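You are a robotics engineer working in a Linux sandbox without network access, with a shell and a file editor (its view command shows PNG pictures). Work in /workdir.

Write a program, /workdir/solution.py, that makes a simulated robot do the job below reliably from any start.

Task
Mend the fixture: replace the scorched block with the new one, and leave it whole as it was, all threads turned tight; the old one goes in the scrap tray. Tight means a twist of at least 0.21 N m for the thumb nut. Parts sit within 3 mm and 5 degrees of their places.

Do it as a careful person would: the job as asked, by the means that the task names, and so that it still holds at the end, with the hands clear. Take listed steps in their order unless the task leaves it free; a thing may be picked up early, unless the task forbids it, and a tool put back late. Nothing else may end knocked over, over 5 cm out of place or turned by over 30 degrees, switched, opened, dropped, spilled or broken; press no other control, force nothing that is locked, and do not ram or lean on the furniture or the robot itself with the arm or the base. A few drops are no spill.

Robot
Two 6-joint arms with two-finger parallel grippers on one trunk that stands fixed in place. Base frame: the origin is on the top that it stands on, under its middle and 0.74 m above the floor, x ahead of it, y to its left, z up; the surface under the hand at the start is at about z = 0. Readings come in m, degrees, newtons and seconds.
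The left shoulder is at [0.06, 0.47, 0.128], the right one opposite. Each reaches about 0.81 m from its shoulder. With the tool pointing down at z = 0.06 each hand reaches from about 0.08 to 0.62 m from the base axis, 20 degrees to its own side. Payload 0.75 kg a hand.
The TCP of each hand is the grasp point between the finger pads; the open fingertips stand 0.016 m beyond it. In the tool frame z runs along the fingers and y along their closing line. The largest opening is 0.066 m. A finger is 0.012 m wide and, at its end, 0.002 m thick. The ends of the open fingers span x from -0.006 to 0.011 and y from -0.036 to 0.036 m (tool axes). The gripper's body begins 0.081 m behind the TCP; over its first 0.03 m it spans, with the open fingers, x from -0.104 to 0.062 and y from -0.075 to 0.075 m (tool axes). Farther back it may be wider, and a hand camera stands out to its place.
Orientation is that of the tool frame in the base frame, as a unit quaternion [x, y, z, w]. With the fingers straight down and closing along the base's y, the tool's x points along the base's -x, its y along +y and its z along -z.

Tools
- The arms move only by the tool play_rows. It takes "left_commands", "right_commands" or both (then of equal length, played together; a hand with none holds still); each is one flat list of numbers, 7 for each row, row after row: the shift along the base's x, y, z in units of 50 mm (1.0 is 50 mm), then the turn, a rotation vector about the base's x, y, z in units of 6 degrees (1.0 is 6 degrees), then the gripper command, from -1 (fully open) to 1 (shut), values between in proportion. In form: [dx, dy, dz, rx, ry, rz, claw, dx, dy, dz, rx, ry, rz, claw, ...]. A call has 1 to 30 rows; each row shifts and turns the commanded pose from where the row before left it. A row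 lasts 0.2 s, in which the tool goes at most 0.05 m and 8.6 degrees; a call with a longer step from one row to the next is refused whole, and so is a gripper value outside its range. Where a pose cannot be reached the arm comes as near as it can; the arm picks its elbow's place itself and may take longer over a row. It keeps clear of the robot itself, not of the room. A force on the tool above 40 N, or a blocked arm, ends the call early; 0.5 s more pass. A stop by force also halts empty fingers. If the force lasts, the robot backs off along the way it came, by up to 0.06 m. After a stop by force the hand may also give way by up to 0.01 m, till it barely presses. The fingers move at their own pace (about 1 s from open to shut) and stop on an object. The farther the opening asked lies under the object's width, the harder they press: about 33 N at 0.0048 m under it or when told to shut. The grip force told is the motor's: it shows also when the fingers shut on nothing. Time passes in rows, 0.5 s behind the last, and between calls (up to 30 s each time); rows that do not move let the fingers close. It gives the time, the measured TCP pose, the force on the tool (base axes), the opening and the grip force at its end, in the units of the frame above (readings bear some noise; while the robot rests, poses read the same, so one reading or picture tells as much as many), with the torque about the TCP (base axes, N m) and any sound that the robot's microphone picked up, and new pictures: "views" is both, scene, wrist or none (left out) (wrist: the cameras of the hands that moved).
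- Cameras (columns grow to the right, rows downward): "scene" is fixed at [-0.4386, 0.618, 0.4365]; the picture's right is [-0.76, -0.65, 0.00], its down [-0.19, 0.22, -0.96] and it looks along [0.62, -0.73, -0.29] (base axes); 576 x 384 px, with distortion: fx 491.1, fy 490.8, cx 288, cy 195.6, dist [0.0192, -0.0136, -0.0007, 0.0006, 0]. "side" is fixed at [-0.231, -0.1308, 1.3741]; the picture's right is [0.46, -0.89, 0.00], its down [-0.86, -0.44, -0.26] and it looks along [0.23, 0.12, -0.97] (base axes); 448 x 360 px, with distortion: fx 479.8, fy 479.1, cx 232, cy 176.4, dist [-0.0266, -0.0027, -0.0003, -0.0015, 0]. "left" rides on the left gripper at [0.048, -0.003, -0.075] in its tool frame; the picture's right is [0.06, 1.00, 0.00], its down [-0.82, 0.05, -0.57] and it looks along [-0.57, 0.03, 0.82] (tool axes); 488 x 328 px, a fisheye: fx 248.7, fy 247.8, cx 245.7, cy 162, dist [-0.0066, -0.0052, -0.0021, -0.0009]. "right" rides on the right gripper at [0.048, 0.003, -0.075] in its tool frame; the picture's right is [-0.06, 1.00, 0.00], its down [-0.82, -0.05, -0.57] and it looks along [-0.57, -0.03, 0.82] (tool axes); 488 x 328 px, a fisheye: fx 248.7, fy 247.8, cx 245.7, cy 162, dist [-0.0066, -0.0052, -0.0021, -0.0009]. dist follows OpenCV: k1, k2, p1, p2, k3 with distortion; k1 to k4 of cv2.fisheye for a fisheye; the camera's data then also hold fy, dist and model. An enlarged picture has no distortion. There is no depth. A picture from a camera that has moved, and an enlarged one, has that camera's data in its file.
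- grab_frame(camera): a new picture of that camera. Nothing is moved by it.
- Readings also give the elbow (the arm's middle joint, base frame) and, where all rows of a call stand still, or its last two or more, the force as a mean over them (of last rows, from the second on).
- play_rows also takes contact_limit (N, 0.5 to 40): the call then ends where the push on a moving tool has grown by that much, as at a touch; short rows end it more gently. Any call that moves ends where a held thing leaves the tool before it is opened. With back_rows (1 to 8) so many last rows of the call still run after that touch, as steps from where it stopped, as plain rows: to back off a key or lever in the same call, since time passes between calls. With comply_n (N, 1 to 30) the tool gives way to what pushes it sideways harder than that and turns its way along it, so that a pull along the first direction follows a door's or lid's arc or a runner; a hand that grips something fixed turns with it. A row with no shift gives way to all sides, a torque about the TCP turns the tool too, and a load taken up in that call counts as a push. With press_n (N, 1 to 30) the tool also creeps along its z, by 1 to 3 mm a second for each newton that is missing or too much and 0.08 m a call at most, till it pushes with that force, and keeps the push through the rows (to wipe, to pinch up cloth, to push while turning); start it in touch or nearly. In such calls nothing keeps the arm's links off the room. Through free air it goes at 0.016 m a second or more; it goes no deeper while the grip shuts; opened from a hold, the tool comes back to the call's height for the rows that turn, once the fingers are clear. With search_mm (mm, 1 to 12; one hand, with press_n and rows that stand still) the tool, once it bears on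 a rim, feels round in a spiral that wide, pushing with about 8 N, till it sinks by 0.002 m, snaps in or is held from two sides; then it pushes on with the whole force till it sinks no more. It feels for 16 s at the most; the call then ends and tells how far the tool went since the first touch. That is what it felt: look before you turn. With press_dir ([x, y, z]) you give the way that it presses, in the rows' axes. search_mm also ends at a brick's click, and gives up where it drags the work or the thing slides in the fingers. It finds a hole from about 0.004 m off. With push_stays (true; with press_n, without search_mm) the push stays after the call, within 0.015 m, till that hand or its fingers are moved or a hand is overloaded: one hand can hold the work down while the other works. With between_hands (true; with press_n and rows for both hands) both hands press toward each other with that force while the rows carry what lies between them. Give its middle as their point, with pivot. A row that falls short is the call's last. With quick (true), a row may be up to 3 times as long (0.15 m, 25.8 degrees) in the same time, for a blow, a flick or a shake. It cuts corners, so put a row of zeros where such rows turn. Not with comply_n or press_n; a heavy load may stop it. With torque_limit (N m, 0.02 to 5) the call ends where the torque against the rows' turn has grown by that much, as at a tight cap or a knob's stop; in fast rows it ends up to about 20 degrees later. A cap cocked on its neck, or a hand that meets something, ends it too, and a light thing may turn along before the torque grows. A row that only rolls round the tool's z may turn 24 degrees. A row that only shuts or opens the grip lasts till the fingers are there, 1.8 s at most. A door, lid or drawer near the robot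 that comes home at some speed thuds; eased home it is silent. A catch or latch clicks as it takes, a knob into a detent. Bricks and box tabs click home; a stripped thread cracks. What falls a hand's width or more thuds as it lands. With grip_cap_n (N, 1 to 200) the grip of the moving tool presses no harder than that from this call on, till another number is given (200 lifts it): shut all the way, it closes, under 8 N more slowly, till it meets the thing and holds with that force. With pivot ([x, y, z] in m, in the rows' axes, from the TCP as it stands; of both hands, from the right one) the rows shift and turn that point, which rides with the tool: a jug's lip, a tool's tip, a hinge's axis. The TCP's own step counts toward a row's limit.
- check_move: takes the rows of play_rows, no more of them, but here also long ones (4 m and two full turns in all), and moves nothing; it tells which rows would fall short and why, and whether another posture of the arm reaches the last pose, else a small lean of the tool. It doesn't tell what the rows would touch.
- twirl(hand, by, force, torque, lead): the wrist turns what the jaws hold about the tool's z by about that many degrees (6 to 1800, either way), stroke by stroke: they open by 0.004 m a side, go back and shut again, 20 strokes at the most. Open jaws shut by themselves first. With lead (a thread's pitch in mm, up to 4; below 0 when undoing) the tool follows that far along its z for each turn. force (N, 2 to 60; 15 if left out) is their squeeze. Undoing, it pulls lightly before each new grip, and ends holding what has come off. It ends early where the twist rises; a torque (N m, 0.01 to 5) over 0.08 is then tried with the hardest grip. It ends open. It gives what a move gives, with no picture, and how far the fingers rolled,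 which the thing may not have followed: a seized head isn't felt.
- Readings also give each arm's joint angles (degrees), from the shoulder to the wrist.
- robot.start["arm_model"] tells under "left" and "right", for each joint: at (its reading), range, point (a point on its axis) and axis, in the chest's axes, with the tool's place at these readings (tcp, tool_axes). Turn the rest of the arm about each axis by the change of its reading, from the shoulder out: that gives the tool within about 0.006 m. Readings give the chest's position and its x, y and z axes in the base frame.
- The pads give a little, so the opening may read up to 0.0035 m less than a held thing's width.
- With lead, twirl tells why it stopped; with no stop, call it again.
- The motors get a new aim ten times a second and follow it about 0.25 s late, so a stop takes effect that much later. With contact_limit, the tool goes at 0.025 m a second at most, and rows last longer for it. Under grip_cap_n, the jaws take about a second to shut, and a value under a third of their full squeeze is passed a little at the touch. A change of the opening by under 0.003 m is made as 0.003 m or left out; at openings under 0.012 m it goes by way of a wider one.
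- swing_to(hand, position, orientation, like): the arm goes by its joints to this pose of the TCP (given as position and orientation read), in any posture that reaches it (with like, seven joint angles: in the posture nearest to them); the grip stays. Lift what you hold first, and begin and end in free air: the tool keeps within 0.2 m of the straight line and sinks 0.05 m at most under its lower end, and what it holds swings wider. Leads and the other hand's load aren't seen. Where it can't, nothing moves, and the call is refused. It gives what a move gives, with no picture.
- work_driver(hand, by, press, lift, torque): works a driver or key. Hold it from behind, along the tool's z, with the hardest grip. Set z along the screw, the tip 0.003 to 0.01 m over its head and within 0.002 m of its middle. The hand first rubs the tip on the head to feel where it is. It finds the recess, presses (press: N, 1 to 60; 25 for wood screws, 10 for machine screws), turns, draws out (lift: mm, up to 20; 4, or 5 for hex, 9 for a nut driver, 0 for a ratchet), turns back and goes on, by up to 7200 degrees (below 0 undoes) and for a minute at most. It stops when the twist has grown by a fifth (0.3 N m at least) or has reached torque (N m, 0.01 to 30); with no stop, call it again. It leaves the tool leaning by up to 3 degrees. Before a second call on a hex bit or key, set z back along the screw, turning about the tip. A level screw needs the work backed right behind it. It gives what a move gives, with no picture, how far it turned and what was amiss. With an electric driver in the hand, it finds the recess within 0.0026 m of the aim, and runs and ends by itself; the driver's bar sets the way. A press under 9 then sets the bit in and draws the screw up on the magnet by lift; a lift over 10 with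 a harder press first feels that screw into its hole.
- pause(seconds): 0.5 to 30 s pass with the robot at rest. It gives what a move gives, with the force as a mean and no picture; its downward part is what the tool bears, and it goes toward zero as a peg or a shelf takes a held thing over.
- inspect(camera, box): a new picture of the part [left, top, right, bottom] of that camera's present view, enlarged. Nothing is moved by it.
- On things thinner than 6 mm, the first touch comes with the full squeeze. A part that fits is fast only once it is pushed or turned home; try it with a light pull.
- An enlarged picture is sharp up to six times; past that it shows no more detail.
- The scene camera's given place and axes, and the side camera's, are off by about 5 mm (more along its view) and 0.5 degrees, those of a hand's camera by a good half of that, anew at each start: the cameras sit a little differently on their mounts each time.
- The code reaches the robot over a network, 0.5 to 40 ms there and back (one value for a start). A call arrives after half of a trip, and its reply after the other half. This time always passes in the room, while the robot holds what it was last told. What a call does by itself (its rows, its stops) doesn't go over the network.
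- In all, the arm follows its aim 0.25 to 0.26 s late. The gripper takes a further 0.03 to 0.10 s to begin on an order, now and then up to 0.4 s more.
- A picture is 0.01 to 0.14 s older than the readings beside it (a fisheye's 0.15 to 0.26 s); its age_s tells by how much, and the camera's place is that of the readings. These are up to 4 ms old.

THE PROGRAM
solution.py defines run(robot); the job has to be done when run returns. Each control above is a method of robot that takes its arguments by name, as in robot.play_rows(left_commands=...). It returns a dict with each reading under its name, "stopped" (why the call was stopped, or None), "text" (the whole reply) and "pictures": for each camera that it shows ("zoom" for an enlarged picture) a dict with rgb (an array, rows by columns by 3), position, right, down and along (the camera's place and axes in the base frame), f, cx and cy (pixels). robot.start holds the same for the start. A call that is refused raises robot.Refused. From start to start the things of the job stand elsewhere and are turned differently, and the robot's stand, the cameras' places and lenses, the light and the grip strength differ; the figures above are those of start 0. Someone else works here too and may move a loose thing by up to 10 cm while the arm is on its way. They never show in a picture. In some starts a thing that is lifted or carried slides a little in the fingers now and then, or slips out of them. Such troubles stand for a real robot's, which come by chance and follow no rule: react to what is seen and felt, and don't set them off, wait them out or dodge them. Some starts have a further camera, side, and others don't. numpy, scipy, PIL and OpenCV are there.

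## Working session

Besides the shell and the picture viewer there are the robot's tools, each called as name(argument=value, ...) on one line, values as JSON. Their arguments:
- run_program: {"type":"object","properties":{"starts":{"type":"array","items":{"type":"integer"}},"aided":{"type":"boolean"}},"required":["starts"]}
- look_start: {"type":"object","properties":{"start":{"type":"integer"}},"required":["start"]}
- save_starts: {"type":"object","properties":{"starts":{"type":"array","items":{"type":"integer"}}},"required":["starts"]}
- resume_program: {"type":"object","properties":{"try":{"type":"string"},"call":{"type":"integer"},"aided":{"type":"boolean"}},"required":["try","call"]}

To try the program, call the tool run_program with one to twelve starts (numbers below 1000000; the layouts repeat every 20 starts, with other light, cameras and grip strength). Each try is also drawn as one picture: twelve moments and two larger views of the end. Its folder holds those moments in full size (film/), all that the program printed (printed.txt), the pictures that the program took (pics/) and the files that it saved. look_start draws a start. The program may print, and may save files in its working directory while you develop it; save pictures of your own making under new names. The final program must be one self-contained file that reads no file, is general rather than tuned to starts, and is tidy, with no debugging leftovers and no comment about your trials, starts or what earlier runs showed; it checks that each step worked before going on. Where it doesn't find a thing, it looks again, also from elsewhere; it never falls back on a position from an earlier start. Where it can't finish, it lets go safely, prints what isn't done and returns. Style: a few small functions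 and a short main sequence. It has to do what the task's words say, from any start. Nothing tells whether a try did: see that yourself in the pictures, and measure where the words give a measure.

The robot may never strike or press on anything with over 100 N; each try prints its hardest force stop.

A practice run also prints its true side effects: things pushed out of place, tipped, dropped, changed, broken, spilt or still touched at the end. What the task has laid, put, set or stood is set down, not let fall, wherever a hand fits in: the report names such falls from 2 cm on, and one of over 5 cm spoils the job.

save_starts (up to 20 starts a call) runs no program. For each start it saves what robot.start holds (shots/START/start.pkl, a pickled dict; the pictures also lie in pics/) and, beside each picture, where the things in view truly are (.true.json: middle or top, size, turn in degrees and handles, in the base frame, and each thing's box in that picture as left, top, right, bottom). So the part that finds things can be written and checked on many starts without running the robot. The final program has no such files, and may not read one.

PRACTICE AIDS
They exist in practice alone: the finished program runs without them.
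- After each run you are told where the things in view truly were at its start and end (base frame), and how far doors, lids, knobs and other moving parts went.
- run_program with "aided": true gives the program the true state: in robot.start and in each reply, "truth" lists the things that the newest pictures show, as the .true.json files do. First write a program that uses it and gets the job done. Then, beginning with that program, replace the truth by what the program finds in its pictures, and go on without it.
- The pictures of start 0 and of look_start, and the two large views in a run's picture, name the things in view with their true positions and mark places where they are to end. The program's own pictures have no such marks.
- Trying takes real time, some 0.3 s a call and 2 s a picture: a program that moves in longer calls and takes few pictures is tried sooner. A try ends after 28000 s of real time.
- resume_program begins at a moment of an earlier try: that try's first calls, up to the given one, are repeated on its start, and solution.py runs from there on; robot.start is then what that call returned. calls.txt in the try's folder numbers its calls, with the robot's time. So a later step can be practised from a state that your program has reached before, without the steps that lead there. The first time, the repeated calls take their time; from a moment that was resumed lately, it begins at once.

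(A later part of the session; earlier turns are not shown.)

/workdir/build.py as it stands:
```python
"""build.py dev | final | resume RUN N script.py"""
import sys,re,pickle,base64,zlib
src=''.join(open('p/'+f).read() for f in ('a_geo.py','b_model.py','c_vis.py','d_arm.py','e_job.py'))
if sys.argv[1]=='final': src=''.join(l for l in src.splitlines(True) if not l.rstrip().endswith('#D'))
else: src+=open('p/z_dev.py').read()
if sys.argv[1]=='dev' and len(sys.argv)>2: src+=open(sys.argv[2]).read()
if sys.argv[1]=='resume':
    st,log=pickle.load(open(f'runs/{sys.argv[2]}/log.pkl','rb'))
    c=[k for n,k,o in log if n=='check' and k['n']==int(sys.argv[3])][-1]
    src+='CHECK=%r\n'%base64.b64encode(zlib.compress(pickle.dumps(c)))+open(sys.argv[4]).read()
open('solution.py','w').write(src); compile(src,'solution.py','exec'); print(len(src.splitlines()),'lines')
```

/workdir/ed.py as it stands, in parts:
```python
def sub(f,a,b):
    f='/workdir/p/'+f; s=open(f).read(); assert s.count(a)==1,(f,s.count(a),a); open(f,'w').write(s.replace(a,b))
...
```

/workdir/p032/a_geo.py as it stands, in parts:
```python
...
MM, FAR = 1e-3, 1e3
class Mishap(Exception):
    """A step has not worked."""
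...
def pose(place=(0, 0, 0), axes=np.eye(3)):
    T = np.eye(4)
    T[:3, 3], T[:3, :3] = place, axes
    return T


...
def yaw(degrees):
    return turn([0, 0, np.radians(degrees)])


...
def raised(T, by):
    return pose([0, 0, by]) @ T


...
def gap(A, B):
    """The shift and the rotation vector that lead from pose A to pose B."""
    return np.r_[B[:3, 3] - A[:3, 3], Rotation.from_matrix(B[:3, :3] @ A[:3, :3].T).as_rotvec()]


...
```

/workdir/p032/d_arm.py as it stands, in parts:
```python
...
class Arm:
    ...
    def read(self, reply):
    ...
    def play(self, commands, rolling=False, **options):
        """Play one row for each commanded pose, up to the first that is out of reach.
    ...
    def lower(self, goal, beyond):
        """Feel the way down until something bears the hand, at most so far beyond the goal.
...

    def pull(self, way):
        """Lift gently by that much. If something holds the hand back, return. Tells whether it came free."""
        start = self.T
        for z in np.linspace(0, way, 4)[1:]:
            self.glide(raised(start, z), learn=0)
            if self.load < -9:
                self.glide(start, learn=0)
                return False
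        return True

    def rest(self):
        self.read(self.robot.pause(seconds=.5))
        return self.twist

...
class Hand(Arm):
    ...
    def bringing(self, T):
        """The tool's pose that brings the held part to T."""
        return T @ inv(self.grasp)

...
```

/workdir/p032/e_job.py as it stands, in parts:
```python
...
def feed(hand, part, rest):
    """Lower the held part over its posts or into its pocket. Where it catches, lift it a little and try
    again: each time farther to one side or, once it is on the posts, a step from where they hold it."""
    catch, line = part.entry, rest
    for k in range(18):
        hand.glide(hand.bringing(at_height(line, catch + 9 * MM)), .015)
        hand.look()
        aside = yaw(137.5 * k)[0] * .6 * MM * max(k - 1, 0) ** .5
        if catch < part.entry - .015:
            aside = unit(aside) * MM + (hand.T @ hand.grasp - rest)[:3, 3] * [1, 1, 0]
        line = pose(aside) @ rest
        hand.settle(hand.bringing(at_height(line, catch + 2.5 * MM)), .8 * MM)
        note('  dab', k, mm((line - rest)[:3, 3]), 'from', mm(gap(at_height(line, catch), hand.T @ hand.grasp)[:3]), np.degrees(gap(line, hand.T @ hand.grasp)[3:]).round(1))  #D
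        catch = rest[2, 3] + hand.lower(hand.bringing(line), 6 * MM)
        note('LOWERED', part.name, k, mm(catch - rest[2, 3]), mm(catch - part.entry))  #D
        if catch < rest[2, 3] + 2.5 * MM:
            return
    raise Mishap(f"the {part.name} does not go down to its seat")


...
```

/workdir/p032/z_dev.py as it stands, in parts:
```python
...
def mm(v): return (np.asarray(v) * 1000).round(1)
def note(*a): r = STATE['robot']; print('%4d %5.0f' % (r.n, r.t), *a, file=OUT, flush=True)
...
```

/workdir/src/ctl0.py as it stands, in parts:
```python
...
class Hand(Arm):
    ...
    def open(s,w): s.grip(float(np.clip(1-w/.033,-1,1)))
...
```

```bash
cd /workdir && python3 - <<'EOF'
import glob,re
for f in sorted(glob.glob('runs/038_*/out.txt')):
    J=[];g0=None;pend=None
    for l in open(f,errors='ignore'):
        if 'jiggled' in l: J.append(l.split('jiggled')[1].strip())
        if 'STOPPED' in l: print('   ',l.strip()[:120])
        if '   grasp' in l:
            g=re.findall(r'\[([^\]]*)\]',l)
            if pend: print(pend,'tilt',g0[1],'->',g[1]); pend=None
            g0=g
        if 'RESULT' in l:
            w=l.split()
            if w[4]=='G' and w[5]!='free' and w[3]!='sleeve': pend=f[14:17]+' '+w[3]+' '+w[5]+' '+'; '.join(J[:2])
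            J=[]
EOF
```

```text
    200   282 STOPPED stopped in row 5 (right hand): the held thing left the tool; the commanded pose is now the measured on
571 bridge 1 -6.5 [-1.3, 7.1, -1.5] tilt 0.9 0.2 -> -3.7 -0.2
571 bridge 1 -10.4 [2.4, -7.4, -6.7] tilt -3.2 -0.8 -> -2.8 -1.1
571 plate 1 -9.8 [0.1, -0.1, -3.9] tilt -0.4 -0.  -> -0.8 -0. 
571 plate 8 -0.2 [-0.9, 5.9, 6.2]; -0.5 [0.0, 6.2, 9.3] tilt -3.5 -0.1 -> -4.9  0. 
572 bridge 1 -7.6 [0.2, 1.4, -4.8] tilt  0.7 -1.7 ->  2.8 -2.1
572 plate 1 -11.3 [-0.8, -0.2, -4.9] tilt -0.5 -0.  -> -1.7  0.5
572 plate 1 -11.9 [0.3, -1.6, -4.4] tilt -9.4  0.1 -> -4.7 -0.1
574 bridge 1 -5.5 [0.8, 1.2, 0.5] tilt  0.1 -0.4 -> -0.2 -0.4
574 plate 1 -11.0 [3.0, 7.4, 2.0] tilt  4.  -0.4 ->  1.1 -0.1
574 plate 1 -2.5 [1.3, 3.1, 0.4] tilt 3.8 0.  -> -1.7  0.2
575 bridge 3 -0.2 [-1.2, -0.4, 12.7]; -0.3 [-3.2, -2.3, 13.8] tilt  0.3 -0.8 -> -0.3 -1.1
575 bridge 6 -0.1 [-1.1, -3.4, 12.3]; -0.3 [-2.8, -3.5, 12.6] tilt -0.3 -2.9 -> -0.8 -5.9
575 plate 1 -6.0 [1.1, 3.0, 1.3] tilt -1.1  0.  -> -1.1 -0. 
575 plate 1 -8.5 [1.3, 3.4, 0.8] tilt -0.1 -0.  -> -0.3  0. 
578 bridge 4 -0.4 [-3.4, 7.8, 4.8]; -0.3 [-2.9, 7.4, 8.6] tilt 1.  0.7 -> 4.4 0.3
578 bridge 1 -12.5 [-0.5, -2.4, -6.7] tilt -0.7 -0.6 -> -1.5 -0.4
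    686   788 STOPPED stopped in row 5 (right hand): the held thing left the tool; the commanded pose is now the measured on
578 plate 1 -11.3 [-0.9, 3.4, -3.0] tilt  3.4 -0.2 ->  5.  -0.2
578 plate 1 -9.3 [1.7, -3.9, -6.4] tilt -0.2 -0.1 -> -0.7 -0.1
581 bridge 5 -0.4 [-1.7, 6.1, 7.6]; -0.5 [-1.8, 5.2, 9.1] tilt 0.2 2.  -> 0.2 3.4
581 bridge 5 -0.2 [-0.9, 4.3, 4.4]; -0.3 [-3.0, 8.1, 11.2] tilt -10.    4.7 -> -10.3   6.1
581 plate 7 -0.3 [-1.2, 4.3, 8.1]; -0.2 [-2.0, 6.9, 10.4] tilt -0.6 -0.  -> -1.1  0.2
581 plate 7 -0.2 [-0.7, 5.4, 6.6]; -0.3 [-3.2, 7.0, 12.1] tilt -7.4 -0.  -> -7.8 -0.2
586 bridge 1 -10.8 [0.5, -2.6, -4.8] tilt -1.1 -0.8 -> -1.9 -0.8
586 bridge 99 -0.2 [-2.3, 7.8, 7.5]; -0.0 [-3.2, 8.9, 7.4] tilt -5.9 -0.8 -> -6.6 -1.7
587 bridge 1 -7.1 [1.3, 3.5, -0.9] tilt  0.6 -0.2 -> 1.  0.2
587 bridge 1 -11.4 [1.5, 6.8, 2.8] tilt -1.   2.5 -> -1.6  2.7
587 plate 99 -0.2 [-0.3, 0.1, 11.7]; -0.4 [1.1, 1.1, 14.1] tilt 0.2 0.1 -> -0.5  0.1
587 plate 1 -8.5 [1.5, 3.9, 0.6] tilt -1.5  0.1 -> -2.1 -0.1
```

```bash
cd /workdir && cat > tmp/e1.py <<'EOF'
from ed import *
sub('p/d_arm.py','''    def pull(self, way):
''','''    def jiggle(self):
        """Circle and twist a little while easing the push, to work the held part over a ledge."""
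        shifts = [pose((5 * yaw(45 * k)[0] + [0, 0, k / 4]) * MM) for k in range(24)]
        twists = [pose(axes=yaw(.8 * np.sin(1.2 * k))) for k in range(24)]
        stopped = self.play([*(np.array(shifts) @ self.command @ twists), raised(self.command, 6 * MM)])
        note('   JIGGLED', stopped, 'z %.1f' % (self.T[2, 3] * 1e3))  #D
        if stopped:
            raise Mishap(stopped)

    def pull(self, way):
''')
sub('p/e_job.py','''    """Lower the held part over its posts or into its pocket. Where it catches, lift it a little and try
    again: each time farther to one side or, once it is on the posts, a step from where they hold it."""
    catch, line = part.entry, rest
''','''    """Lower the held part over its posts or into its pocket. Where it catches on top, try ever farther
    to one side. Where it catches on the posts, jiggle it, then try a step from where they hold it."""
    catch, line = part.entry, rest
    on_posts, on_seat = part.entry - .015, rest[2, 3] + 2.5 * MM
''')
sub('p/e_job.py','''        if catch < part.entry - .015:
''','''        if catch < on_posts:
''')
sub('p/e_job.py','''        note('LOWERED', part.name, k, mm(catch - rest[2, 3]), mm(catch - part.entry))  #D
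        if catch < rest[2, 3] + 2.5 * MM:
''','''        if on_seat < catch < on_posts:
            hand.jiggle()
            catch = rest[2, 3] + hand.lower(hand.bringing(line), 6 * MM)
        note('LOWERED', part.name, k, mm(catch - rest[2, 3]), mm(catch - part.entry))  #D
        if catch < on_seat:
''')
EOF
cat ed.py; PYTHONPATH=. python3 tmp/e1.py; diff -r p p032; python3 build.py dev; python3 - <<'EOF'
exec(open('/workdir/p/a_geo.py').read())
C=pose([.2,.1,.1],np.diag([-1.,1,-1]))
shifts = [pose((5 * yaw(45 * k)[0] + [0, 0, k / 4]) * MM) for k in range(24)]
twists = [pose(axes=yaw(.8 * np.sin(1.2 * k))) for k in range(24)]
for T in [*(np.array(shifts) @ C @ twists), raised(C, 6 * MM)][::4]: print((gap(C,T)*np.repeat([1e3,57.3],3)).round(2))
EOF
```

```text
def sub(f,a,b):
    f='/workdir/p/'+f; s=open(f).read(); assert s.count(a)==1,(f,s.count(a),a); open(f,'w').write(s.replace(a,b))
def between(f,a,b,new):
    f='/workdir/p/'+f; s=open(f).read(); i=s.index(a); j=s.index(b,i) if b else len(s); open(f,'w').write(s[:i]+new+s[j:])
1594 lines
[5. 0. 0. 0. 0. 0.]
[-5.   0.   1.   0.   0.   0.8]
[5.   0.   2.   0.   0.   0.14]
[-5.    0.    3.    0.    0.   -0.77]
[ 5.    0.    4.    0.    0.   -0.27]
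[-5.    0.    5.    0.    0.    0.72]
[0. 0. 6. 0. 0. 0.]
Traceback (most recent call last):
  File "/workdir/tmp/e1.py", line 2, in <module>
    sub('p/d_arm.py','''    def pull(self, way):
    ~~~^^^^^^^^^^^^^^^^^^^^^^^^^^^^^^^^^^^^^^^^^
    ''','''    def jiggle(self):
    ^^^^^^^^^^^^^^^^^^^^^^^^^^^^
    ...<8 lines>...
        def pull(self, way):
        ^^^^^^^^^^^^^^^^^^^^
    ''')
    ^^^^
  File "/workdir/ed.py", line 2, in sub
    f='/workdir/p/'+f; s=open(f).read(); assert s.count(a)==1,(f,s.count(a),a); open(f,'w').write(s.replace(a,b))
                         ~~~~^^^
FileNotFoundError: [Errno 2] No such file or directory: '/workdir/p/p/d_arm.py'
```

```bash
cd /workdir && sed -i "s#sub('p/#sub('#" tmp/e1.py && PYTHONPATH=. python3 tmp/e1.py; diff -r p p032; python3 build.py dev
```

```text
diff -r p/d_arm.py p032/d_arm.py
177,185d176
<     def jiggle(self):
<         """Circle and twist a little while easing the push, to work the held part over a ledge."""
<         shifts = [pose((5 * yaw(45 * k)[0] + [0, 0, k / 4]) * MM) for k in range(24)]
<         twists = [pose(axes=yaw(.8 * np.sin(1.2 * k))) for k in range(24)]
<         stopped = self.play([*(np.array(shifts) @ self.command @ twists), raised(self.command, 6 * MM)])
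<         note('   JIGGLED', stopped, 'z %.1f' % (self.T[2, 3] * 1e3))  #D
<         if stopped:
<             raise Mishap(stopped)
< 
diff -r p/e_job.py p032/e_job.py
331,332c331,332
<     """Lower the held part over its posts or into its pocket. Where it catches on top, try ever farther
<     to one side. Where it catches on the posts, jiggle it, then try a step from where they hold it."""
---
>     """Lower the held part over its posts or into its pocket. Where it catches, lift it a little and try
>     again: each time farther to one side or, once it is on the posts, a step from where they hold it."""
334d333
<     on_posts, on_seat = part.entry - .015, rest[2, 3] + 2.5 * MM
339c338
<         if catch < on_posts:
---
>         if catch < part.entry - .015:
345,347d343
<         if on_seat < catch < on_posts:
<             hand.jiggle()
<             catch = rest[2, 3] + hand.lower(hand.bringing(line), 6 * MM)
349c345
<         if catch < on_seat:
---
>         if catch < rest[2, 3] + 2.5 * MM:
1607 lines
```

run_program(starts=[586,587,594,595,596,597,598,599,600,601,602,603])

```text
start 586: the program ran to its end; ended at 1193 s after 1047 calls; force stops 0; side effects: none; picture: runs/040_start586/film.png
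truly, at the start (base frame, m): new block middle [0.127, 0.26, 0.016], turned 149.0 degrees; nest plate middle [0.22, 0.06, 0.073], turned -90.0 degrees; pressure bridge middle [0.22, 0.06, 0.099], turned -90.0 degrees; spacer sleeve middle [0.22, 0.128, 0.09], turned -90.0 degrees; thrust collar middle [0.22, 0.128, 0.121], turned -90.0 degrees; spacer sleeve middle [0.22, -0.008, 0.09], turned -90.0 degrees; thrust collar middle [0.22, -0.008, 0.121], turned -90.0 degrees; thumb nut middle [0.22, 0.128, 0.134], turned -90.0 degrees; thumb nut middle [0.22, -0.008, 0.134], turned -90.0 degrees; scorched block middle [0.22, 0.06, 0.06], turned -90.0 degrees; scrap bin top [0.316, -0.248, 0.004], turned -92.0 degrees; leaflet middle [0.495, 0.108, 0.133], turned -72.0 degrees; scrap tray middle [0.316, -0.248, 0.023], turned -92.0 degrees
truly, at the end (base frame, m): new block middle [0.22, 0.06, 0.06], turned 90.0 degrees; nest plate middle [0.22, 0.059, 0.073], turned -90.0 degrees; pressure bridge middle [0.22, 0.06, 0.099], turned -90.0 degrees; spacer sleeve middle [0.221, 0.128, 0.09], turned -88.0 degrees; thrust collar middle [0.221, 0.128, 0.121], turned -121.0 degrees; spacer sleeve middle [0.22, -0.008, 0.09], turned -90.0 degrees; thrust collar middle [0.22, -0.007, 0.121], turned -90.0 degrees; thumb nut middle [0.22, 0.128, 0.134], turned -102.0 degrees; thumb nut middle [0.22, -0.008, 0.134], turned 22.0 degrees; scorched block middle [0.315, -0.242, 0.02], turned -2.0 degrees; scrap bin top [0.316, -0.247, 0.004], turned -92.0 degrees; scrap tray middle [0.316, -0.247, 0.023], turned -92.0 degrees
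A nut is tightened with 0.55 N m.
A nut is tightened with 0.56 N m.
real 3123 s

start 587: the program ran to its end; ended at 1254 s after 1119 calls; force stops 0; side effects: none; picture: runs/040_start587/film.png
truly, at the start (base frame, m): new block middle [0.191, 0.307, 0.016], turned 81.0 degrees; nest plate middle [0.22, -0.04, 0.073], turned -90.0 degrees; pressure bridge middle [0.22, -0.04, 0.099], turned -90.0 degrees; spacer sleeve middle [0.22, 0.028, 0.09], turned -90.0 degrees; thrust collar middle [0.22, 0.028, 0.121], turned -90.0 degrees; spacer sleeve middle [0.22, -0.108, 0.09], turned -90.0 degrees; thrust collar middle [0.22, -0.108, 0.121], turned -90.0 degrees; thumb nut middle [0.22, 0.028, 0.134], turned -90.0 degrees; thumb nut middle [0.22, -0.108, 0.134], turned -90.0 degrees; scorched block middle [0.22, -0.04, 0.06], turned -90.0 degrees; scrap bin top [0.243, -0.383, 0.004], turned -52.0 degrees; scrap tray middle [0.243, -0.383, 0.023], turned -52.0 degrees; leaflet middle [0.499, 0.09, 0.133], turned -103.0 degrees
truly, at the end (base frame, m): new block middle [0.22, -0.04, 0.06], turned 90.0 degrees; nest plate middle [0.22, -0.041, 0.073], turned -90.0 degrees; pressure bridge middle [0.22, -0.04, 0.099], turned -90.0 degrees; spacer sleeve middle [0.221, 0.028, 0.09], turned -90.0 degrees; thrust collar middle [0.221, 0.028, 0.121], turned -91.0 degrees; spacer sleeve middle [0.22, -0.108, 0.09], turned -91.0 degrees; thrust collar middle [0.22, -0.108, 0.121], turned -90.0 degrees; thumb nut middle [0.22, 0.028, 0.134], turned 40.0 degrees; thumb nut middle [0.22, -0.108, 0.134], turned 14.0 degrees; scorched block middle [0.242, -0.38, 0.02], turned -142.0 degrees; scrap bin top [0.243, -0.383, 0.004], turned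 -52.0 degrees; scrap tray middle [0.243, -0.383, 0.023], turned -52.0 degrees
A nut is tightened with 0.58 N m.
A nut is tightened with 0.59 N m.
real 3326 s

start 594: the program ran to its end; ended at 1273 s after 1121 calls; force stops 0; side effects: none; picture: runs/040_start594/film.png
truly, at the start (base frame, m): new block middle [0.305, 0.245, 0.016], turned -135.0 degrees; nest plate middle [0.22, -0.04, 0.073], turned -90.0 degrees; pressure bridge middle [0.22, -0.04, 0.099], turned -90.0 degrees; spacer sleeve middle [0.22, 0.028, 0.09], turned -90.0 degrees; thrust collar middle [0.22, 0.028, 0.121], turned -90.0 degrees; spacer sleeve middle [0.22, -0.108, 0.09], turned -90.0 degrees; thrust collar middle [0.22, -0.108, 0.121], turned -90.0 degrees; thumb nut middle [0.22, 0.028, 0.134], turned -90.0 degrees; thumb nut middle [0.22, -0.108, 0.134], turned -90.0 degrees; scorched block middle [0.22, -0.04, 0.06], turned -90.0 degrees; scrap bin top [0.249, -0.276, 0.004], turned -61.0 degrees; leaflet middle [0.509, -0.113, 0.133], turned -86.0 degrees; scrap tray middle [0.249, -0.276, 0.023], turned -61.0 degrees
truly, at the end (base frame, m): new block middle [0.22, -0.04, 0.06], turned -90.0 degrees; nest plate middle [0.221, -0.04, 0.073], turned -90.0 degrees; pressure bridge middle [0.22, -0.04, 0.099], turned -90.0 degrees; spacer sleeve middle [0.221, 0.028, 0.09], turned -90.0 degrees; thrust collar middle [0.221, 0.028, 0.121], turned -90.0 degrees; spacer sleeve middle [0.22, -0.108, 0.09], turned -76.0 degrees; thrust collar middle [0.221, -0.108, 0.121], turned 162.0 degrees; thumb nut middle [0.22, 0.028, 0.134], turned -3.0 degrees; thumb nut middle [0.22, -0.108, 0.134], turned 5.0 degrees; scorched block middle [0.249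, -0.274, 0.02], turned -151.0 degrees; scrap bin top [0.249, -0.276, 0.004], turned -61.0 degrees; scrap tray middle [0.249, -0.276, 0.023], turned -61.0 degrees
A nut is tightened with 0.62 N m.
A nut is tightened with 0.52 N m.
real 3324 s

start 595: the program ran to its end; ended at 1250 s after 1122 calls; force stops 0; side effects: none; picture: runs/040_start595/film.png
truly, at the start (base frame, m): new block middle [0.34, 0.11, 0.016], turned -55.0 degrees; nest plate middle [0.27, -0.04, 0.073], turned -90.0 degrees; pressure bridge middle [0.27, -0.04, 0.099], turned -90.0 degrees; spacer sleeve middle [0.27, 0.028, 0.09], turned -90.0 degrees; thrust collar middle [0.27, 0.028, 0.121], turned -90.0 degrees; spacer sleeve middle [0.27, -0.108, 0.09], turned -90.0 degrees; thrust collar middle [0.27, -0.108, 0.121], turned -90.0 degrees; thumb nut middle [0.27, 0.028, 0.134], turned -90.0 degrees; thumb nut middle [0.27, -0.108, 0.134], turned -90.0 degrees; scorched block middle [0.27, -0.04, 0.06], turned -90.0 degrees; scrap bin top [0.242, -0.33, 0.004], turned -72.0 degrees; scrap tray middle [0.242, -0.33, 0.023], turned -72.0 degrees; leaflet middle [0.562, 0.0, 0.133], turned -76.0 degrees
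truly, at the end (base frame, m): new block middle [0.27, -0.04, 0.06], turned -90.0 degrees; nest plate middle [0.27, -0.04, 0.073], turned -90.0 degrees; pressure bridge middle [0.271, -0.04, 0.099], turned -90.0 degrees; spacer sleeve middle [0.271, 0.028, 0.09], turned -90.0 degrees; thrust collar middle [0.27, 0.028, 0.121], turned -90.0 degrees; spacer sleeve middle [0.27, -0.108, 0.09], turned -104.0 degrees; thrust collar middle [0.27, -0.108, 0.121], turned -76.0 degrees; thumb nut middle [0.27, 0.028, 0.134], turned -23.0 degrees; thumb nut middle [0.27, -0.108, 0.134], turned 28.0 degrees; scorched block middle [0.243, -0.329, 0.02], turned -162.0 degrees; scrap bin top [0.242, -0.33, 0.004], turned -72.0 degrees; scrap tray middle [0.242, -0.33, 0.023], turned -72.0 degrees
Mishap: stopped in row 7 (right hand): the held thing left the tool; the commanded pose is now the measured one
A nut is tightened with 0.54 N m.
A nut is tightened with 0.62 N m.
real 3103 s

start 596: the program ran to its end; ended at 1249 s after 1104 calls; force stops 0; side effects: none; picture: runs/040_start596/film.png
truly, at the start (base frame, m): new block middle [0.274, 0.352, 0.016], turned -73.0 degrees; nest plate middle [0.17, 0.01, 0.073], turned -90.0 degrees; pressure bridge middle [0.17, 0.01, 0.099], turned -90.0 degrees; spacer sleeve middle [0.17, 0.078, 0.09], turned -90.0 degrees; thrust collar middle [0.17, 0.078, 0.121], turned -90.0 degrees; spacer sleeve middle [0.17, -0.058, 0.09], turned -90.0 degrees; thrust collar middle [0.17, -0.058, 0.121], turned -90.0 degrees; thumb nut middle [0.17, 0.078, 0.134], turned -90.0 degrees; thumb nut middle [0.17, -0.058, 0.134], turned -90.0 degrees; scorched block middle [0.17, 0.01, 0.06], turned -90.0 degrees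; scrap bin top [0.173, -0.23, 0.004], turned -106.0 degrees; leaflet middle [0.464, 0.034, 0.133], turned -85.0 degrees; scrap tray middle [0.173, -0.23, 0.023], turned -106.0 degrees
truly, at the end (base frame, m): new block middle [0.17, 0.01, 0.06], turned 90.0 degrees; nest plate middle [0.17, 0.01, 0.073], turned -90.0 degrees; pressure bridge middle [0.17, 0.01, 0.099], turned -90.0 degrees; spacer sleeve middle [0.171, 0.078, 0.09], turned -90.0 degrees; thrust collar middle [0.171, 0.079, 0.121], turned -90.0 degrees; spacer sleeve middle [0.17, -0.058, 0.09], turned -90.0 degrees; thrust collar middle [0.17, -0.058, 0.121], turned -90.0 degrees; thumb nut middle [0.17, 0.078, 0.134], turned -64.0 degrees; thumb nut middle [0.17, -0.058, 0.134], turned 13.0 degrees; scorched block middle [0.174, -0.228, 0.02], turned -16.0 degrees; scrap bin top [0.173, -0.23, 0.004], turned -106.0 degrees; scrap tray middle [0.173, -0.23, 0.023], turned -106.0 degrees
Mishap: stopped in row 5 (left hand): the held thing left the tool; the commanded pose is now the measured one
A nut is tightened with 0.53 N m.
A nut is tightened with 0.54 N m.
real 3363 s

start 597: the program ran to its end; ended at 1189 s after 1077 calls; force stops 0; side effects: none; picture: runs/040_start597/film.png
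truly, at the start (base frame, m): new block middle [0.253, 0.187, 0.016], turned 107.0 degrees; nest plate middle [0.17, 0.01, 0.073], turned -90.0 degrees; pressure bridge middle [0.17, 0.01, 0.099], turned -90.0 degrees; spacer sleeve middle [0.17, 0.078, 0.09], turned -90.0 degrees; thrust collar middle [0.17, 0.078, 0.121], turned -90.0 degrees; spacer sleeve middle [0.17, -0.058, 0.09], turned -90.0 degrees; thrust collar middle [0.17, -0.058, 0.121], turned -90.0 degrees; thumb nut middle [0.17, 0.078, 0.134], turned -90.0 degrees; thumb nut middle [0.17, -0.058, 0.134], turned -90.0 degrees; scorched block middle [0.17, 0.01, 0.06], turned -90.0 degrees; scrap bin top [0.228, -0.293, 0.004], turned -79.0 degrees; leaflet middle [0.476, -0.084, 0.133], turned -92.0 degrees; scrap tray middle [0.228, -0.293, 0.023], turned -79.0 degrees
truly, at the end (base frame, m): new block middle [0.17, 0.01, 0.06], turned 90.0 degrees; nest plate middle [0.171, 0.01, 0.073], turned -90.0 degrees; pressure bridge middle [0.17, 0.01, 0.099], turned -90.0 degrees; spacer sleeve middle [0.171, 0.078, 0.09], turned -90.0 degrees; thrust collar middle [0.171, 0.078, 0.121], turned -90.0 degrees; spacer sleeve middle [0.17, -0.058, 0.09], turned -88.0 degrees; thrust collar middle [0.171, -0.058, 0.121], turned -91.0 degrees; thumb nut middle [0.17, 0.078, 0.134], turned -16.0 degrees; thumb nut middle [0.17, -0.058, 0.134], turned -4.0 degrees; scorched block middle [0.227, -0.293, 0.02], turned -169.0 degrees; scrap bin top [0.228, -0.293, 0.004], turned -79.0 degrees; scrap tray middle [0.228, -0.293, 0.023], turned -79.0 degrees; leaflet middle [0.476, -0.084, 0.133], turned -92.0 degrees
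A nut is tightened with 0.59 N m.
A nut is tightened with 0.57 N m.
real 3265 s

start 598: the program ran to its end; ended at 1259 s after 1123 calls; force stops 0; side effects: none; picture: runs/040_start598/film.png
truly, at the start (base frame, m): new block middle [0.27, 0.237, 0.016], turned -142.0 degrees; nest plate middle [0.27, 0.01, 0.073], turned -90.0 degrees; pressure bridge middle [0.27, 0.01, 0.099], turned -90.0 degrees; spacer sleeve middle [0.27, 0.078, 0.09], turned -90.0 degrees; thrust collar middle [0.27, 0.078, 0.121], turned -90.0 degrees; spacer sleeve middle [0.27, -0.058, 0.09], turned -90.0 degrees; thrust collar middle [0.27, -0.058, 0.121], turned -90.0 degrees; thumb nut middle [0.27, 0.078, 0.134], turned -90.0 degrees; thumb nut middle [0.27, -0.058, 0.134], turned -90.0 degrees; scorched block middle [0.27, 0.01, 0.06], turned -90.0 degrees; scrap bin top [0.235, -0.333, 0.004], turned -73.0 degrees; scrap tray middle [0.235, -0.333, 0.023], turned -73.0 degrees; leaflet middle [0.546, -0.004, 0.133], turned -91.0 degrees
truly, at the end (base frame, m): new block middle [0.27, 0.01, 0.06], turned -90.0 degrees; nest plate middle [0.271, 0.01, 0.073], turned -90.0 degrees; pressure bridge middle [0.27, 0.01, 0.099], turned -90.0 degrees; spacer sleeve middle [0.27, 0.078, 0.09], turned -90.0 degrees; thrust collar middle [0.271, 0.078, 0.121], turned -91.0 degrees; spacer sleeve middle [0.27, -0.058, 0.09], turned -90.0 degrees; thrust collar middle [0.271, -0.058, 0.121], turned 89.0 degrees; thumb nut middle [0.27, 0.078, 0.134], turned -35.0 degrees; thumb nut middle [0.27, -0.058, 0.134], turned 71.0 degrees; scorched block middle [0.235, -0.335, 0.02], turned -163.0 degrees; scrap bin top [0.235, -0.333, 0.004], turned -73.0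 degrees; scrap tray middle [0.235, -0.333, 0.023], turned -73.0 degrees
Mishap: stopped in row 7 (right hand): the held thing left the tool; the commanded pose is now the measured one
A nut is tightened with 0.50 N m.
A nut is tightened with 0.50 N m.
real 3420 s

start 599: the program ran to its end; ended at 1147 s after 1036 calls; force stops 0; side effects: none; picture: runs/040_start599/film.png
truly, at the start (base frame, m): new block middle [0.276, 0.316, 0.016], turned -58.0 degrees; nest plate middle [0.22, 0.06, 0.073], turned -90.0 degrees; pressure bridge middle [0.22, 0.06, 0.099], turned -90.0 degrees; spacer sleeve middle [0.22, 0.128, 0.09], turned -90.0 degrees; thrust collar middle [0.22, 0.128, 0.121], turned -90.0 degrees; spacer sleeve middle [0.22, -0.008, 0.09], turned -90.0 degrees; thrust collar middle [0.22, -0.008, 0.121], turned -90.0 degrees; thumb nut middle [0.22, 0.128, 0.134], turned -90.0 degrees; thumb nut middle [0.22, -0.008, 0.134], turned -90.0 degrees; scorched block middle [0.22, 0.06, 0.06], turned -90.0 degrees; scrap bin top [0.187, -0.234, 0.004], turned -126.0 degrees; leaflet middle [0.496, 0.09, 0.133], turned -84.0 degrees; scrap tray middle [0.187, -0.234, 0.023], turned -126.0 degrees
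truly, at the end (base frame, m): new block middle [0.22, 0.06, 0.06], turned -90.0 degrees; nest plate middle [0.22, 0.06, 0.073], turned -90.0 degrees; pressure bridge middle [0.22, 0.06, 0.099], turned -90.0 degrees; spacer sleeve middle [0.221, 0.128, 0.09], turned -90.0 degrees; thrust collar middle [0.221, 0.128, 0.121], turned -90.0 degrees; spacer sleeve middle [0.22, -0.008, 0.09], turned -91.0 degrees; thrust collar middle [0.22, -0.008, 0.121], turned -90.0 degrees; thumb nut middle [0.22, 0.128, 0.134], turned -2.0 degrees; thumb nut middle [0.22, -0.008, 0.134], turned 17.0 degrees; scorched block middle [0.188, -0.232, 0.02], turned -36.0 degrees; scrap bin top [0.187, -0.234, 0.004], turned -126.0 degrees; scrap tray middle [0.187, -0.234, 0.023], turned -126.0 degrees
A nut is tightened with 0.59 N m.
A nut is tightened with 0.49 N m.
real 2896 s

start 600: the program ran to its end; ended at 1148 s after 1032 calls; force stops 0; side effects: none; picture: runs/040_start600/film.png
truly, at the start (base frame, m): new block middle [0.186, 0.297, 0.016], turned 119.0 degrees; nest plate middle [0.17, 0.01, 0.073], turned -90.0 degrees; pressure bridge middle [0.17, 0.01, 0.099], turned -90.0 degrees; spacer sleeve middle [0.17, 0.078, 0.09], turned -90.0 degrees; thrust collar middle [0.17, 0.078, 0.121], turned -90.0 degrees; spacer sleeve middle [0.17, -0.058, 0.09], turned -90.0 degrees; thrust collar middle [0.17, -0.058, 0.121], turned -90.0 degrees; thumb nut middle [0.17, 0.078, 0.134], turned -90.0 degrees; thumb nut middle [0.17, -0.058, 0.134], turned -90.0 degrees; scorched block middle [0.17, 0.01, 0.06], turned -90.0 degrees; scrap bin top [0.103, -0.264, 0.004], turned -92.0 degrees; leaflet middle [0.473, -0.043, 0.133], turned -90.0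 degrees; scrap tray middle [0.103, -0.264, 0.023], turned -92.0 degrees
truly, at the end (base frame, m): new block middle [0.17, 0.01, 0.06], turned 90.0 degrees; nest plate middle [0.17, 0.009, 0.073], turned -90.0 degrees; pressure bridge middle [0.17, 0.01, 0.099], turned -90.0 degrees; spacer sleeve middle [0.17, 0.078, 0.09], turned -90.0 degrees; thrust collar middle [0.171, 0.078, 0.121], turned -90.0 degrees; spacer sleeve middle [0.17, -0.058, 0.09], turned -90.0 degrees; thrust collar middle [0.17, -0.058, 0.121], turned -91.0 degrees; thumb nut middle [0.17, 0.078, 0.134], turned -47.0 degrees; thumb nut middle [0.17, -0.058, 0.134], turned 10.0 degrees; scorched block middle [0.102, -0.262, 0.02], turned -2.0 degrees; scrap bin top [0.103, -0.264, 0.004], turned -92.0 degrees; scrap tray middle [0.103, -0.264, 0.023], turned -92.0 degrees
A nut is tightened with 0.54 N m.
A nut is tightened with 0.54 N m.
real 3074 s

start 601: the program ran to its end; ended at 1203 s after 1097 calls; force stops 0; side effects: none; picture: runs/040_start601/film.png
truly, at the start (base frame, m): new block middle [0.173, 0.275, 0.016], turned 63.0 degrees; nest plate middle [0.22, 0.06, 0.073], turned -90.0 degrees; pressure bridge middle [0.22, 0.06, 0.099], turned -90.0 degrees; spacer sleeve middle [0.22, 0.128, 0.09], turned -90.0 degrees; thrust collar middle [0.22, 0.128, 0.121], turned -90.0 degrees; spacer sleeve middle [0.22, -0.008, 0.09], turned -90.0 degrees; thrust collar middle [0.22, -0.008, 0.121], turned -90.0 degrees; thumb nut middle [0.22, 0.128, 0.134], turned -90.0 degrees; thumb nut middle [0.22, -0.008, 0.134], turned -90.0 degrees; scorched block middle [0.22, 0.06, 0.06], turned -90.0 degrees; scrap bin top [0.194, -0.243, 0.004],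 turned -109.0 degrees; leaflet middle [0.507, 0.207, 0.133], turned -82.0 degrees; scrap tray middle [0.194, -0.243, 0.023], turned -109.0 degrees
truly, at the end (base frame, m): new block middle [0.22, 0.06, 0.06], turned 90.0 degrees; nest plate middle [0.22, 0.06, 0.073], turned -90.0 degrees; pressure bridge middle [0.22, 0.06, 0.099], turned -90.0 degrees; spacer sleeve middle [0.221, 0.128, 0.09], turned -90.0 degrees; thrust collar middle [0.221, 0.128, 0.121], turned -90.0 degrees; spacer sleeve middle [0.22, -0.008, 0.09], turned -90.0 degrees; thrust collar middle [0.221, -0.008, 0.121], turned -91.0 degrees; thumb nut middle [0.22, 0.128, 0.134], turned -22.0 degrees; thumb nut middle [0.22, -0.008, 0.134], turned -42.0 degrees; scorched block middle [0.195, -0.242, 0.02], turned -19.0 degrees; scrap bin top [0.195, -0.243, 0.004], turned -109.0 degrees; scrap tray middle [0.195, -0.243, 0.023], turned -109.0 degrees; leaflet middle [0.507, 0.207, 0.133], turned -82.0 degrees
A nut is tightened with 0.59 N m.
A nut is tightened with 0.49 N m.
real 2997 s

start 602: the program ran to its end; ended at 1158 s after 1033 calls; force stops 0; side effects: none; picture: runs/040_start602/film.png
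truly, at the start (base frame, m): new block middle [0.299, 0.125, 0.016], turned -11.0 degrees; nest plate middle [0.22, -0.04, 0.073], turned -90.0 degrees; pressure bridge middle [0.22, -0.04, 0.099], turned -90.0 degrees; spacer sleeve middle [0.22, 0.028, 0.09], turned -90.0 degrees; thrust collar middle [0.22, 0.028, 0.121], turned -90.0 degrees; spacer sleeve middle [0.22, -0.108, 0.09], turned -90.0 degrees; thrust collar middle [0.22, -0.108, 0.121], turned -90.0 degrees; thumb nut middle [0.22, 0.028, 0.134], turned -90.0 degrees; thumb nut middle [0.22, -0.108, 0.134], turned -90.0 degrees; scorched block middle [0.22, -0.04, 0.06], turned -90.0 degrees; scrap bin top [0.291, -0.295, 0.004], turned -69.0 degrees; scrap tray middle [0.291, -0.295, 0.023], turned -69.0 degrees; leaflet middle [0.53, -0.076, 0.133], turned -92.0 degrees
truly, at the end (base frame, m): new block middle [0.22, -0.04, 0.06], turned -90.0 degrees; nest plate middle [0.22, -0.04, 0.073], turned -90.0 degrees; pressure bridge middle [0.221, -0.04, 0.099], turned -90.0 degrees; spacer sleeve middle [0.22, 0.028, 0.09], turned -90.0 degrees; thrust collar middle [0.22, 0.028, 0.121], turned -90.0 degrees; spacer sleeve middle [0.22, -0.108, 0.09], turned -164.0 degrees; thrust collar middle [0.221, -0.108, 0.121], turned -90.0 degrees; thumb nut middle [0.22, 0.028, 0.134], turned -3.0 degrees; thumb nut middle [0.22, -0.108, 0.134], turned 15.0 degrees; scorched block middle [0.29, -0.293, 0.02], turned -159.0 degrees; scrap bin top [0.291, -0.295, 0.004], turned -69.0 degrees; scrap tray middle [0.291, -0.295, 0.023], turned -69.0 degrees
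A nut is tightened with 0.53 N m.
A nut is tightened with 0.49 N m.
real 2906 s

start 603: the program ran to its end; ended at 1191 s after 1048 calls; force stops 0; side effects: none; picture: runs/040_start603/film.png
truly, at the start (base frame, m): new block middle [0.2, 0.246, 0.016], turned -132.0 degrees; nest plate middle [0.17, 0.01, 0.073], turned -90.0 degrees; pressure bridge middle [0.17, 0.01, 0.099], turned -90.0 degrees; spacer sleeve middle [0.17, 0.078, 0.09], turned -90.0 degrees; thrust collar middle [0.17, 0.078, 0.121], turned -90.0 degrees; spacer sleeve middle [0.17, -0.058, 0.09], turned -90.0 degrees; thrust collar middle [0.17, -0.058, 0.121], turned -90.0 degrees; thumb nut middle [0.17, 0.078, 0.134], turned -90.0 degrees; thumb nut middle [0.17, -0.058, 0.134], turned -90.0 degrees; scorched block middle [0.17, 0.01, 0.06], turned -90.0 degrees; scrap bin top [0.183, -0.283, 0.004], turned -64.0 degrees; leaflet middle [0.396, 0.111, 0.133], turned -102.0 degrees; scrap tray middle [0.183, -0.283, 0.023], turned -64.0 degrees
truly, at the end (base frame, m): new block middle [0.17, 0.01, 0.06], turned -90.0 degrees; nest plate middle [0.171, 0.01, 0.073], turned -90.0 degrees; pressure bridge middle [0.171, 0.01, 0.099], turned -90.0 degrees; spacer sleeve middle [0.17, 0.078, 0.09], turned -90.0 degrees; thrust collar middle [0.171, 0.078, 0.121], turned -90.0 degrees; spacer sleeve middle [0.17, -0.058, 0.09], turned -90.0 degrees; thrust collar middle [0.171, -0.058, 0.121], turned -90.0 degrees; thumb nut middle [0.17, 0.078, 0.134], turned -14.0 degrees; thumb nut middle [0.17, -0.058, 0.134], turned 1.0 degrees; scorched block middle [0.183, -0.283, 0.02], turned -154.0 degrees; scrap bin top [0.183, -0.283, 0.004], turned -64.0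 degrees; scrap tray middle [0.183, -0.283, 0.023], turned -64.0 degrees; leaflet middle [0.396, 0.111, 0.133], turned -102.0 degrees
A nut is tightened with 0.66 N m.
A nut is tightened with 0.49 N m.
real 3214 s
```

```bash
cd /workdir && cp tmp/solution_final_032.py solution.py; for d in runs/040_*; do echo "== $d"; grep -a "JIGGLED\|LOWERED\|MISHAP\|FAILED\|STOPPED\|DRAG " $d/out.txt | awk '{ if ($3=="JIGGLED") printf "J "; else if ($3=="LOWERED") { if ($(NF-2)>0 || $(NF-1)>2.4 || j) printf "%s#%s>%s ", $4,$(NF-2),$(NF-1) } else printf "\n   %s\n", substr($0,1,130); j=($3=="JIGGLED") }'; echo; done
```

```text
== runs/040_start586
J bridge#0>-0.9 
== runs/040_start587
J plate#0>0.5 
== runs/040_start594
J plate#0>0.3 J bridge#0>-1.0 nut#0>5.3 nut#1>4.6 nut#2>4.9 nut#3>4.7 nut#4>4.5 nut#5>6.1 nut#6>-0.5 
== runs/040_start595

    405   500 STOPPED stopped in row 7 (right hand): the held thing left the tool; the commanded pose is now the measured one | stopp

    405   500 MISHAP stopped in row 7 (right hand): the held thing left the tool; the commanded pose is now the measured one
nut#0>4.7 nut#1>-0.6 
== runs/040_start596

    436   533 STOPPED stopped in row 5 (left hand): the held thing left the tool; the commanded pose is now the measured one | stoppe

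    436   533 MISHAP stopped in row 5 (left hand): the held thing left the tool; the commanded pose is now the measured one

== runs/040_start597
J plate#0>-0.2 collar#0>18.6 collar#1>-1.7 
== runs/040_start598

    210   289 STOPPED stopped in row 7 (right hand): the held thing left the tool; the commanded pose is now the measured one | heard

    210   289 MISHAP stopped in row 7 (right hand): the held thing left the tool; the commanded pose is now the measured one
J plate#0>0.1 J bridge#0>-0.8 
== runs/040_start599
J bridge#0>-0.2 
== runs/040_start600

== runs/040_start601

== runs/040_start602

== runs/040_start603
J sleeve#0>-2.5 
```

```bash
cd /workdir && for d in runs/040_*; do echo == $d; grep -a "stroke\|TIGHT\|tighten" $d/out.txt | awk '/tighten/{f=1} f' | python3 -c "
import sys
seq=[]
for l in sys.stdin:
    w=l.split()
    if w[2]=='=====': seq=[]; h=w[4]
    elif w[2]=='stroke': seq.append(w[4]+':'+w[6].replace('0.','.'))
    else: print(' ',h[0],' '.join(seq[-14:]),'|',w[3])
"; done
```

```text
== runs/040_start586
  r -37:.04 -52:.03 -66:.07 -81:.04 -96:.05 -111:.1 -125:.07 -140:.06 -155:.09 140:.09 125:.14 111:.23 96:.36 81:.58 | 0.55
  l -52:.05 -66:.06 -81:.09 -96:.1 -111:.13 -125:.12 -140:.2 -155:.21 140:.3 125:.37 111:.51 96:.52 81:.44 140:.57 | 0.56
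== runs/040_start587
  r -66:.07 -81:-.01 -96:.04 -111:.02 -125:.02 -140:.06 -155:.03 140:.07 125:.09 111:.2 96:.25 81:.08 66:.43 52:.63 | 0.58
  l -81:.09 -96:.09 -111:.13 -125:.15 -140:.21 -155:.23 140:.29 125:.36 111:.45 96:.27 81:.41 66:.48 52:.47 140:.66 | 0.59
== runs/040_start594
  r -81:.05 -96:.05 -111:.05 -125:.05 -140:.05 -155:.05 140:.04 125:.12 111:.18 96:.28 81:.46 66:.37 52:.39 37:.69 | 0.62
  l -22:.03 -37:.04 -52:.05 -66:.09 -81:.06 -96:.08 -111:.12 -125:.15 -140:.18 -155:.23 140:.28 125:.36 111:.47 96:.6 | 0.52
== runs/040_start595
  r -52:.07 -66:.04 -81:.04 -96:.05 -111:.05 -125:.02 -140:.05 -155:.08 140:.11 125:.17 111:.28 96:.09 81:.41 66:.62 | 0.54
  l -66:.09 -81:.11 -96:.13 -111:.08 -125:.2 -140:.18 -155:.22 140:.24 125:.3 111:.39 96:.45 81:.59 66:.28 140:.65 | 0.62
== runs/040_start596
  r -52:.04 -66:.06 -81:.06 -96:.06 -111:.06 -125:.07 -140:.02 -155:.05 140:.05 125:.13 111:.19 96:.38 81:.57 66:.59 | 0.53
  l -81:.01 -96:.03 -111:.08 -125:.07 -140:.05 -155:.07 140:.08 125:.16 111:.19 96:.24 81:.33 66:.37 52:.49 37:.58 | 0.54
== runs/040_start597
  r -111:.05 -125:.05 -140:.03 -155:.04 140:.08 125:.06 111:.13 96:.26 81:.43 66:.54 52:.56 37:.35 140:.18 125:.66 | 0.59
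  l -66:.07 -81:.12 -96:.12 -111:.08 -125:.15 -140:.14 -155:.22 140:.2 125:.3 111:.39 96:.46 81:.4 140:.48 125:.6 | 0.57
== runs/040_start598
  r -52:.04 -66:.05 -81:.01 -96:.04 -111:.05 -125:.04 -140:.0 -155:.07 140:.13 125:.19 111:.3 96:.07 81:.46 66:.57 | 0.5
  l -81:.09 -96:.06 -111:.15 -125:.13 -140:.16 -155:.18 140:.19 125:.28 111:.34 96:.41 81:.43 66:.38 140:.2 125:.57 | 0.5
== runs/040_start599
  r -37:.03 -52:.04 -66:.02 -81:.04 -96:.02 -111:.07 -125:.08 -140:.03 -155:.1 140:.1 125:.2 111:.26 96:.45 81:.67 | 0.59
  l -22:.08 -37:.04 -52:.04 -66:.12 -81:.11 -96:.11 -111:.09 -125:.15 -140:.21 -155:.23 140:.26 125:.34 111:.41 96:.53 | 0.49
== runs/040_start600
  r -52:.01 -66:.02 -81:.07 -96:.03 -111:.03 -125:.04 -140:.07 -155:.04 140:.07 125:.1 111:.16 96:.32 81:.47 66:.59 | 0.54
  l -96:.08 -111:.04 -125:.12 -140:.13 -155:.17 140:.21 125:.22 111:.28 96:.35 81:.42 66:.56 52:.29 140:.47 125:.57 | 0.54
== runs/040_start601
  r -96:.03 -111:.06 -125:.08 -140:.02 -155:.03 140:.07 125:.1 111:.07 96:.1 81:.11 66:.2 52:.29 37:.52 22:.67 | 0.59
  l -155:.25 140:.24 125:.31 111:.39 96:.46 81:.42 66:.36 140:.28 125:.44 140:.33 125:.36 140:.56 125:.31 140:.67 | 0.49
== runs/040_start602
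  r -66:.06 -81:.04 -96:.06 -111:.02 -125:.03 -140:.03 -155:.01 140:.03 125:.06 111:.12 96:.2 81:.28 66:.4 52:.61 | 0.53
  l -22:.05 -37:-.02 -52:-.02 -66:.05 -81:.05 -96:.09 -111:.14 -125:.17 -140:.18 -155:.27 140:.29 125:.34 111:.44 96:.54 | 0.49
== runs/040_start603
  r -52:.04 -66:.01 -81:.07 -96:.02 -111:.06 -125:.04 -140:.0 -155:.03 140:.07 125:.08 111:.19 96:.29 81:.5 66:.71 | 0.66
  l -37:.08 -52:.06 -66:.08 -81:.07 -96:.09 -111:.07 -125:.14 -140:.16 -155:.15 140:.24 125:.26 111:.34 96:.46 81:.59 | 0.49
```

```bash
cd /workdir && python3 build.py final && cp solution.py tmp/solution_final_041.py && rm -rf p041 && cp -r p p041 && md5sum solution.py && (python3 -m pyflakes solution.py 2>&1 | head); grep -n "note(\|show(\|snap(\|checkpoint\|STATE\|open(\|truth\|#D" solution.py; grep -n -A9 "def jiggle" solution.py; grep -n -A24 "^def feed" solution.py; head -22 solution.py
```

```text
1517 lines
11a8a13ba0fd2c9a90ef497eb51ebd4d  solution.py
python3.13: No module named pyflakes
784:    def jiggle(self):
785-        """Circle and twist a little while easing the push, to work the held part over a ledge."""
786-        shifts = [pose((5 * yaw(45 * k)[0] + [0, 0, k / 4]) * MM) for k in range(24)]
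787-        twists = [pose(axes=yaw(.8 * np.sin(1.2 * k))) for k in range(24)]
788-        stopped = self.play([*(np.array(shifts) @ self.command @ twists), raised(self.command, 6 * MM)])
789-        if stopped:
790-            raise Mishap(stopped)
791-
792-    def pull(self, way):
793-        """Lift gently by that much. If something holds the hand back, return. Tells whether it came free."""
1298:def feed(hand, part, rest):
1299-    """Lower the held part over its posts or into its pocket. Where it catches on top, try ever farther
1300-    to one side. Where it catches on the posts, jiggle it, then try a step from where they hold it."""
1301-    catch, line = part.entry, rest
1302-    on_posts, on_seat = part.entry - .015, rest[2, 3] + 2.5 * MM
1303-    for k in range(18):
1304-        hand.glide(hand.bringing(at_height(line, catch + 9 * MM)), .015)
1305-        hand.look()
1306-        aside = yaw(137.5 * k)[0] * .6 * MM * max(k - 1, 0) ** .5
1307-        if catch < on_posts:
1308-            aside = unit(aside) * MM + (hand.T @ hand.grasp - rest)[:3, 3] * [1, 1, 0]
1309-        line = pose(aside) @ rest
1310-        hand.settle(hand.bringing(at_height(line, catch + 2.5 * MM)), .8 * MM)
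1311-        catch = rest[2, 3] + hand.lower(hand.bringing(line), 6 * MM)
1312-        if on_seat < catch < on_posts:
1313-            hand.jiggle()
1314-            catch = rest[2, 3] + hand.lower(hand.bringing(line), 6 * MM)
1315-        if catch < on_seat:
1316-            return
1317-    raise Mishap(f"the {part.name} does not go down to its seat")
1318-
1319-
1320-def seated(hand, part, felt=True):
1321-    """Look whether the part is on its seat; a nut may be anywhere along its thread.
1322-    A faint match will do if the hand has just felt it go there."""
"""Mend the test fixture: strip it, swap the scorched block for the new one, build it up again.

The motors' readings are only roughly true. So each hand works out where it is, and where the
parts are, by fitting a model of the parts to the edges that its own camera sees.
Poses are 4 x 4 matrices in metres; the shapes of the parts are given in millimetres.
"""
from contextlib import suppress
from functools import lru_cache
from itertools import chain, product

import cv2
import numpy as np
from numpy.linalg import inv, norm, solve
from scipy.spatial import ConvexHull
from scipy.spatial.transform import Rotation

MM, FAR = 1e-3, 1e3


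class Mishap(Exception):
    """A step has not worked."""
```

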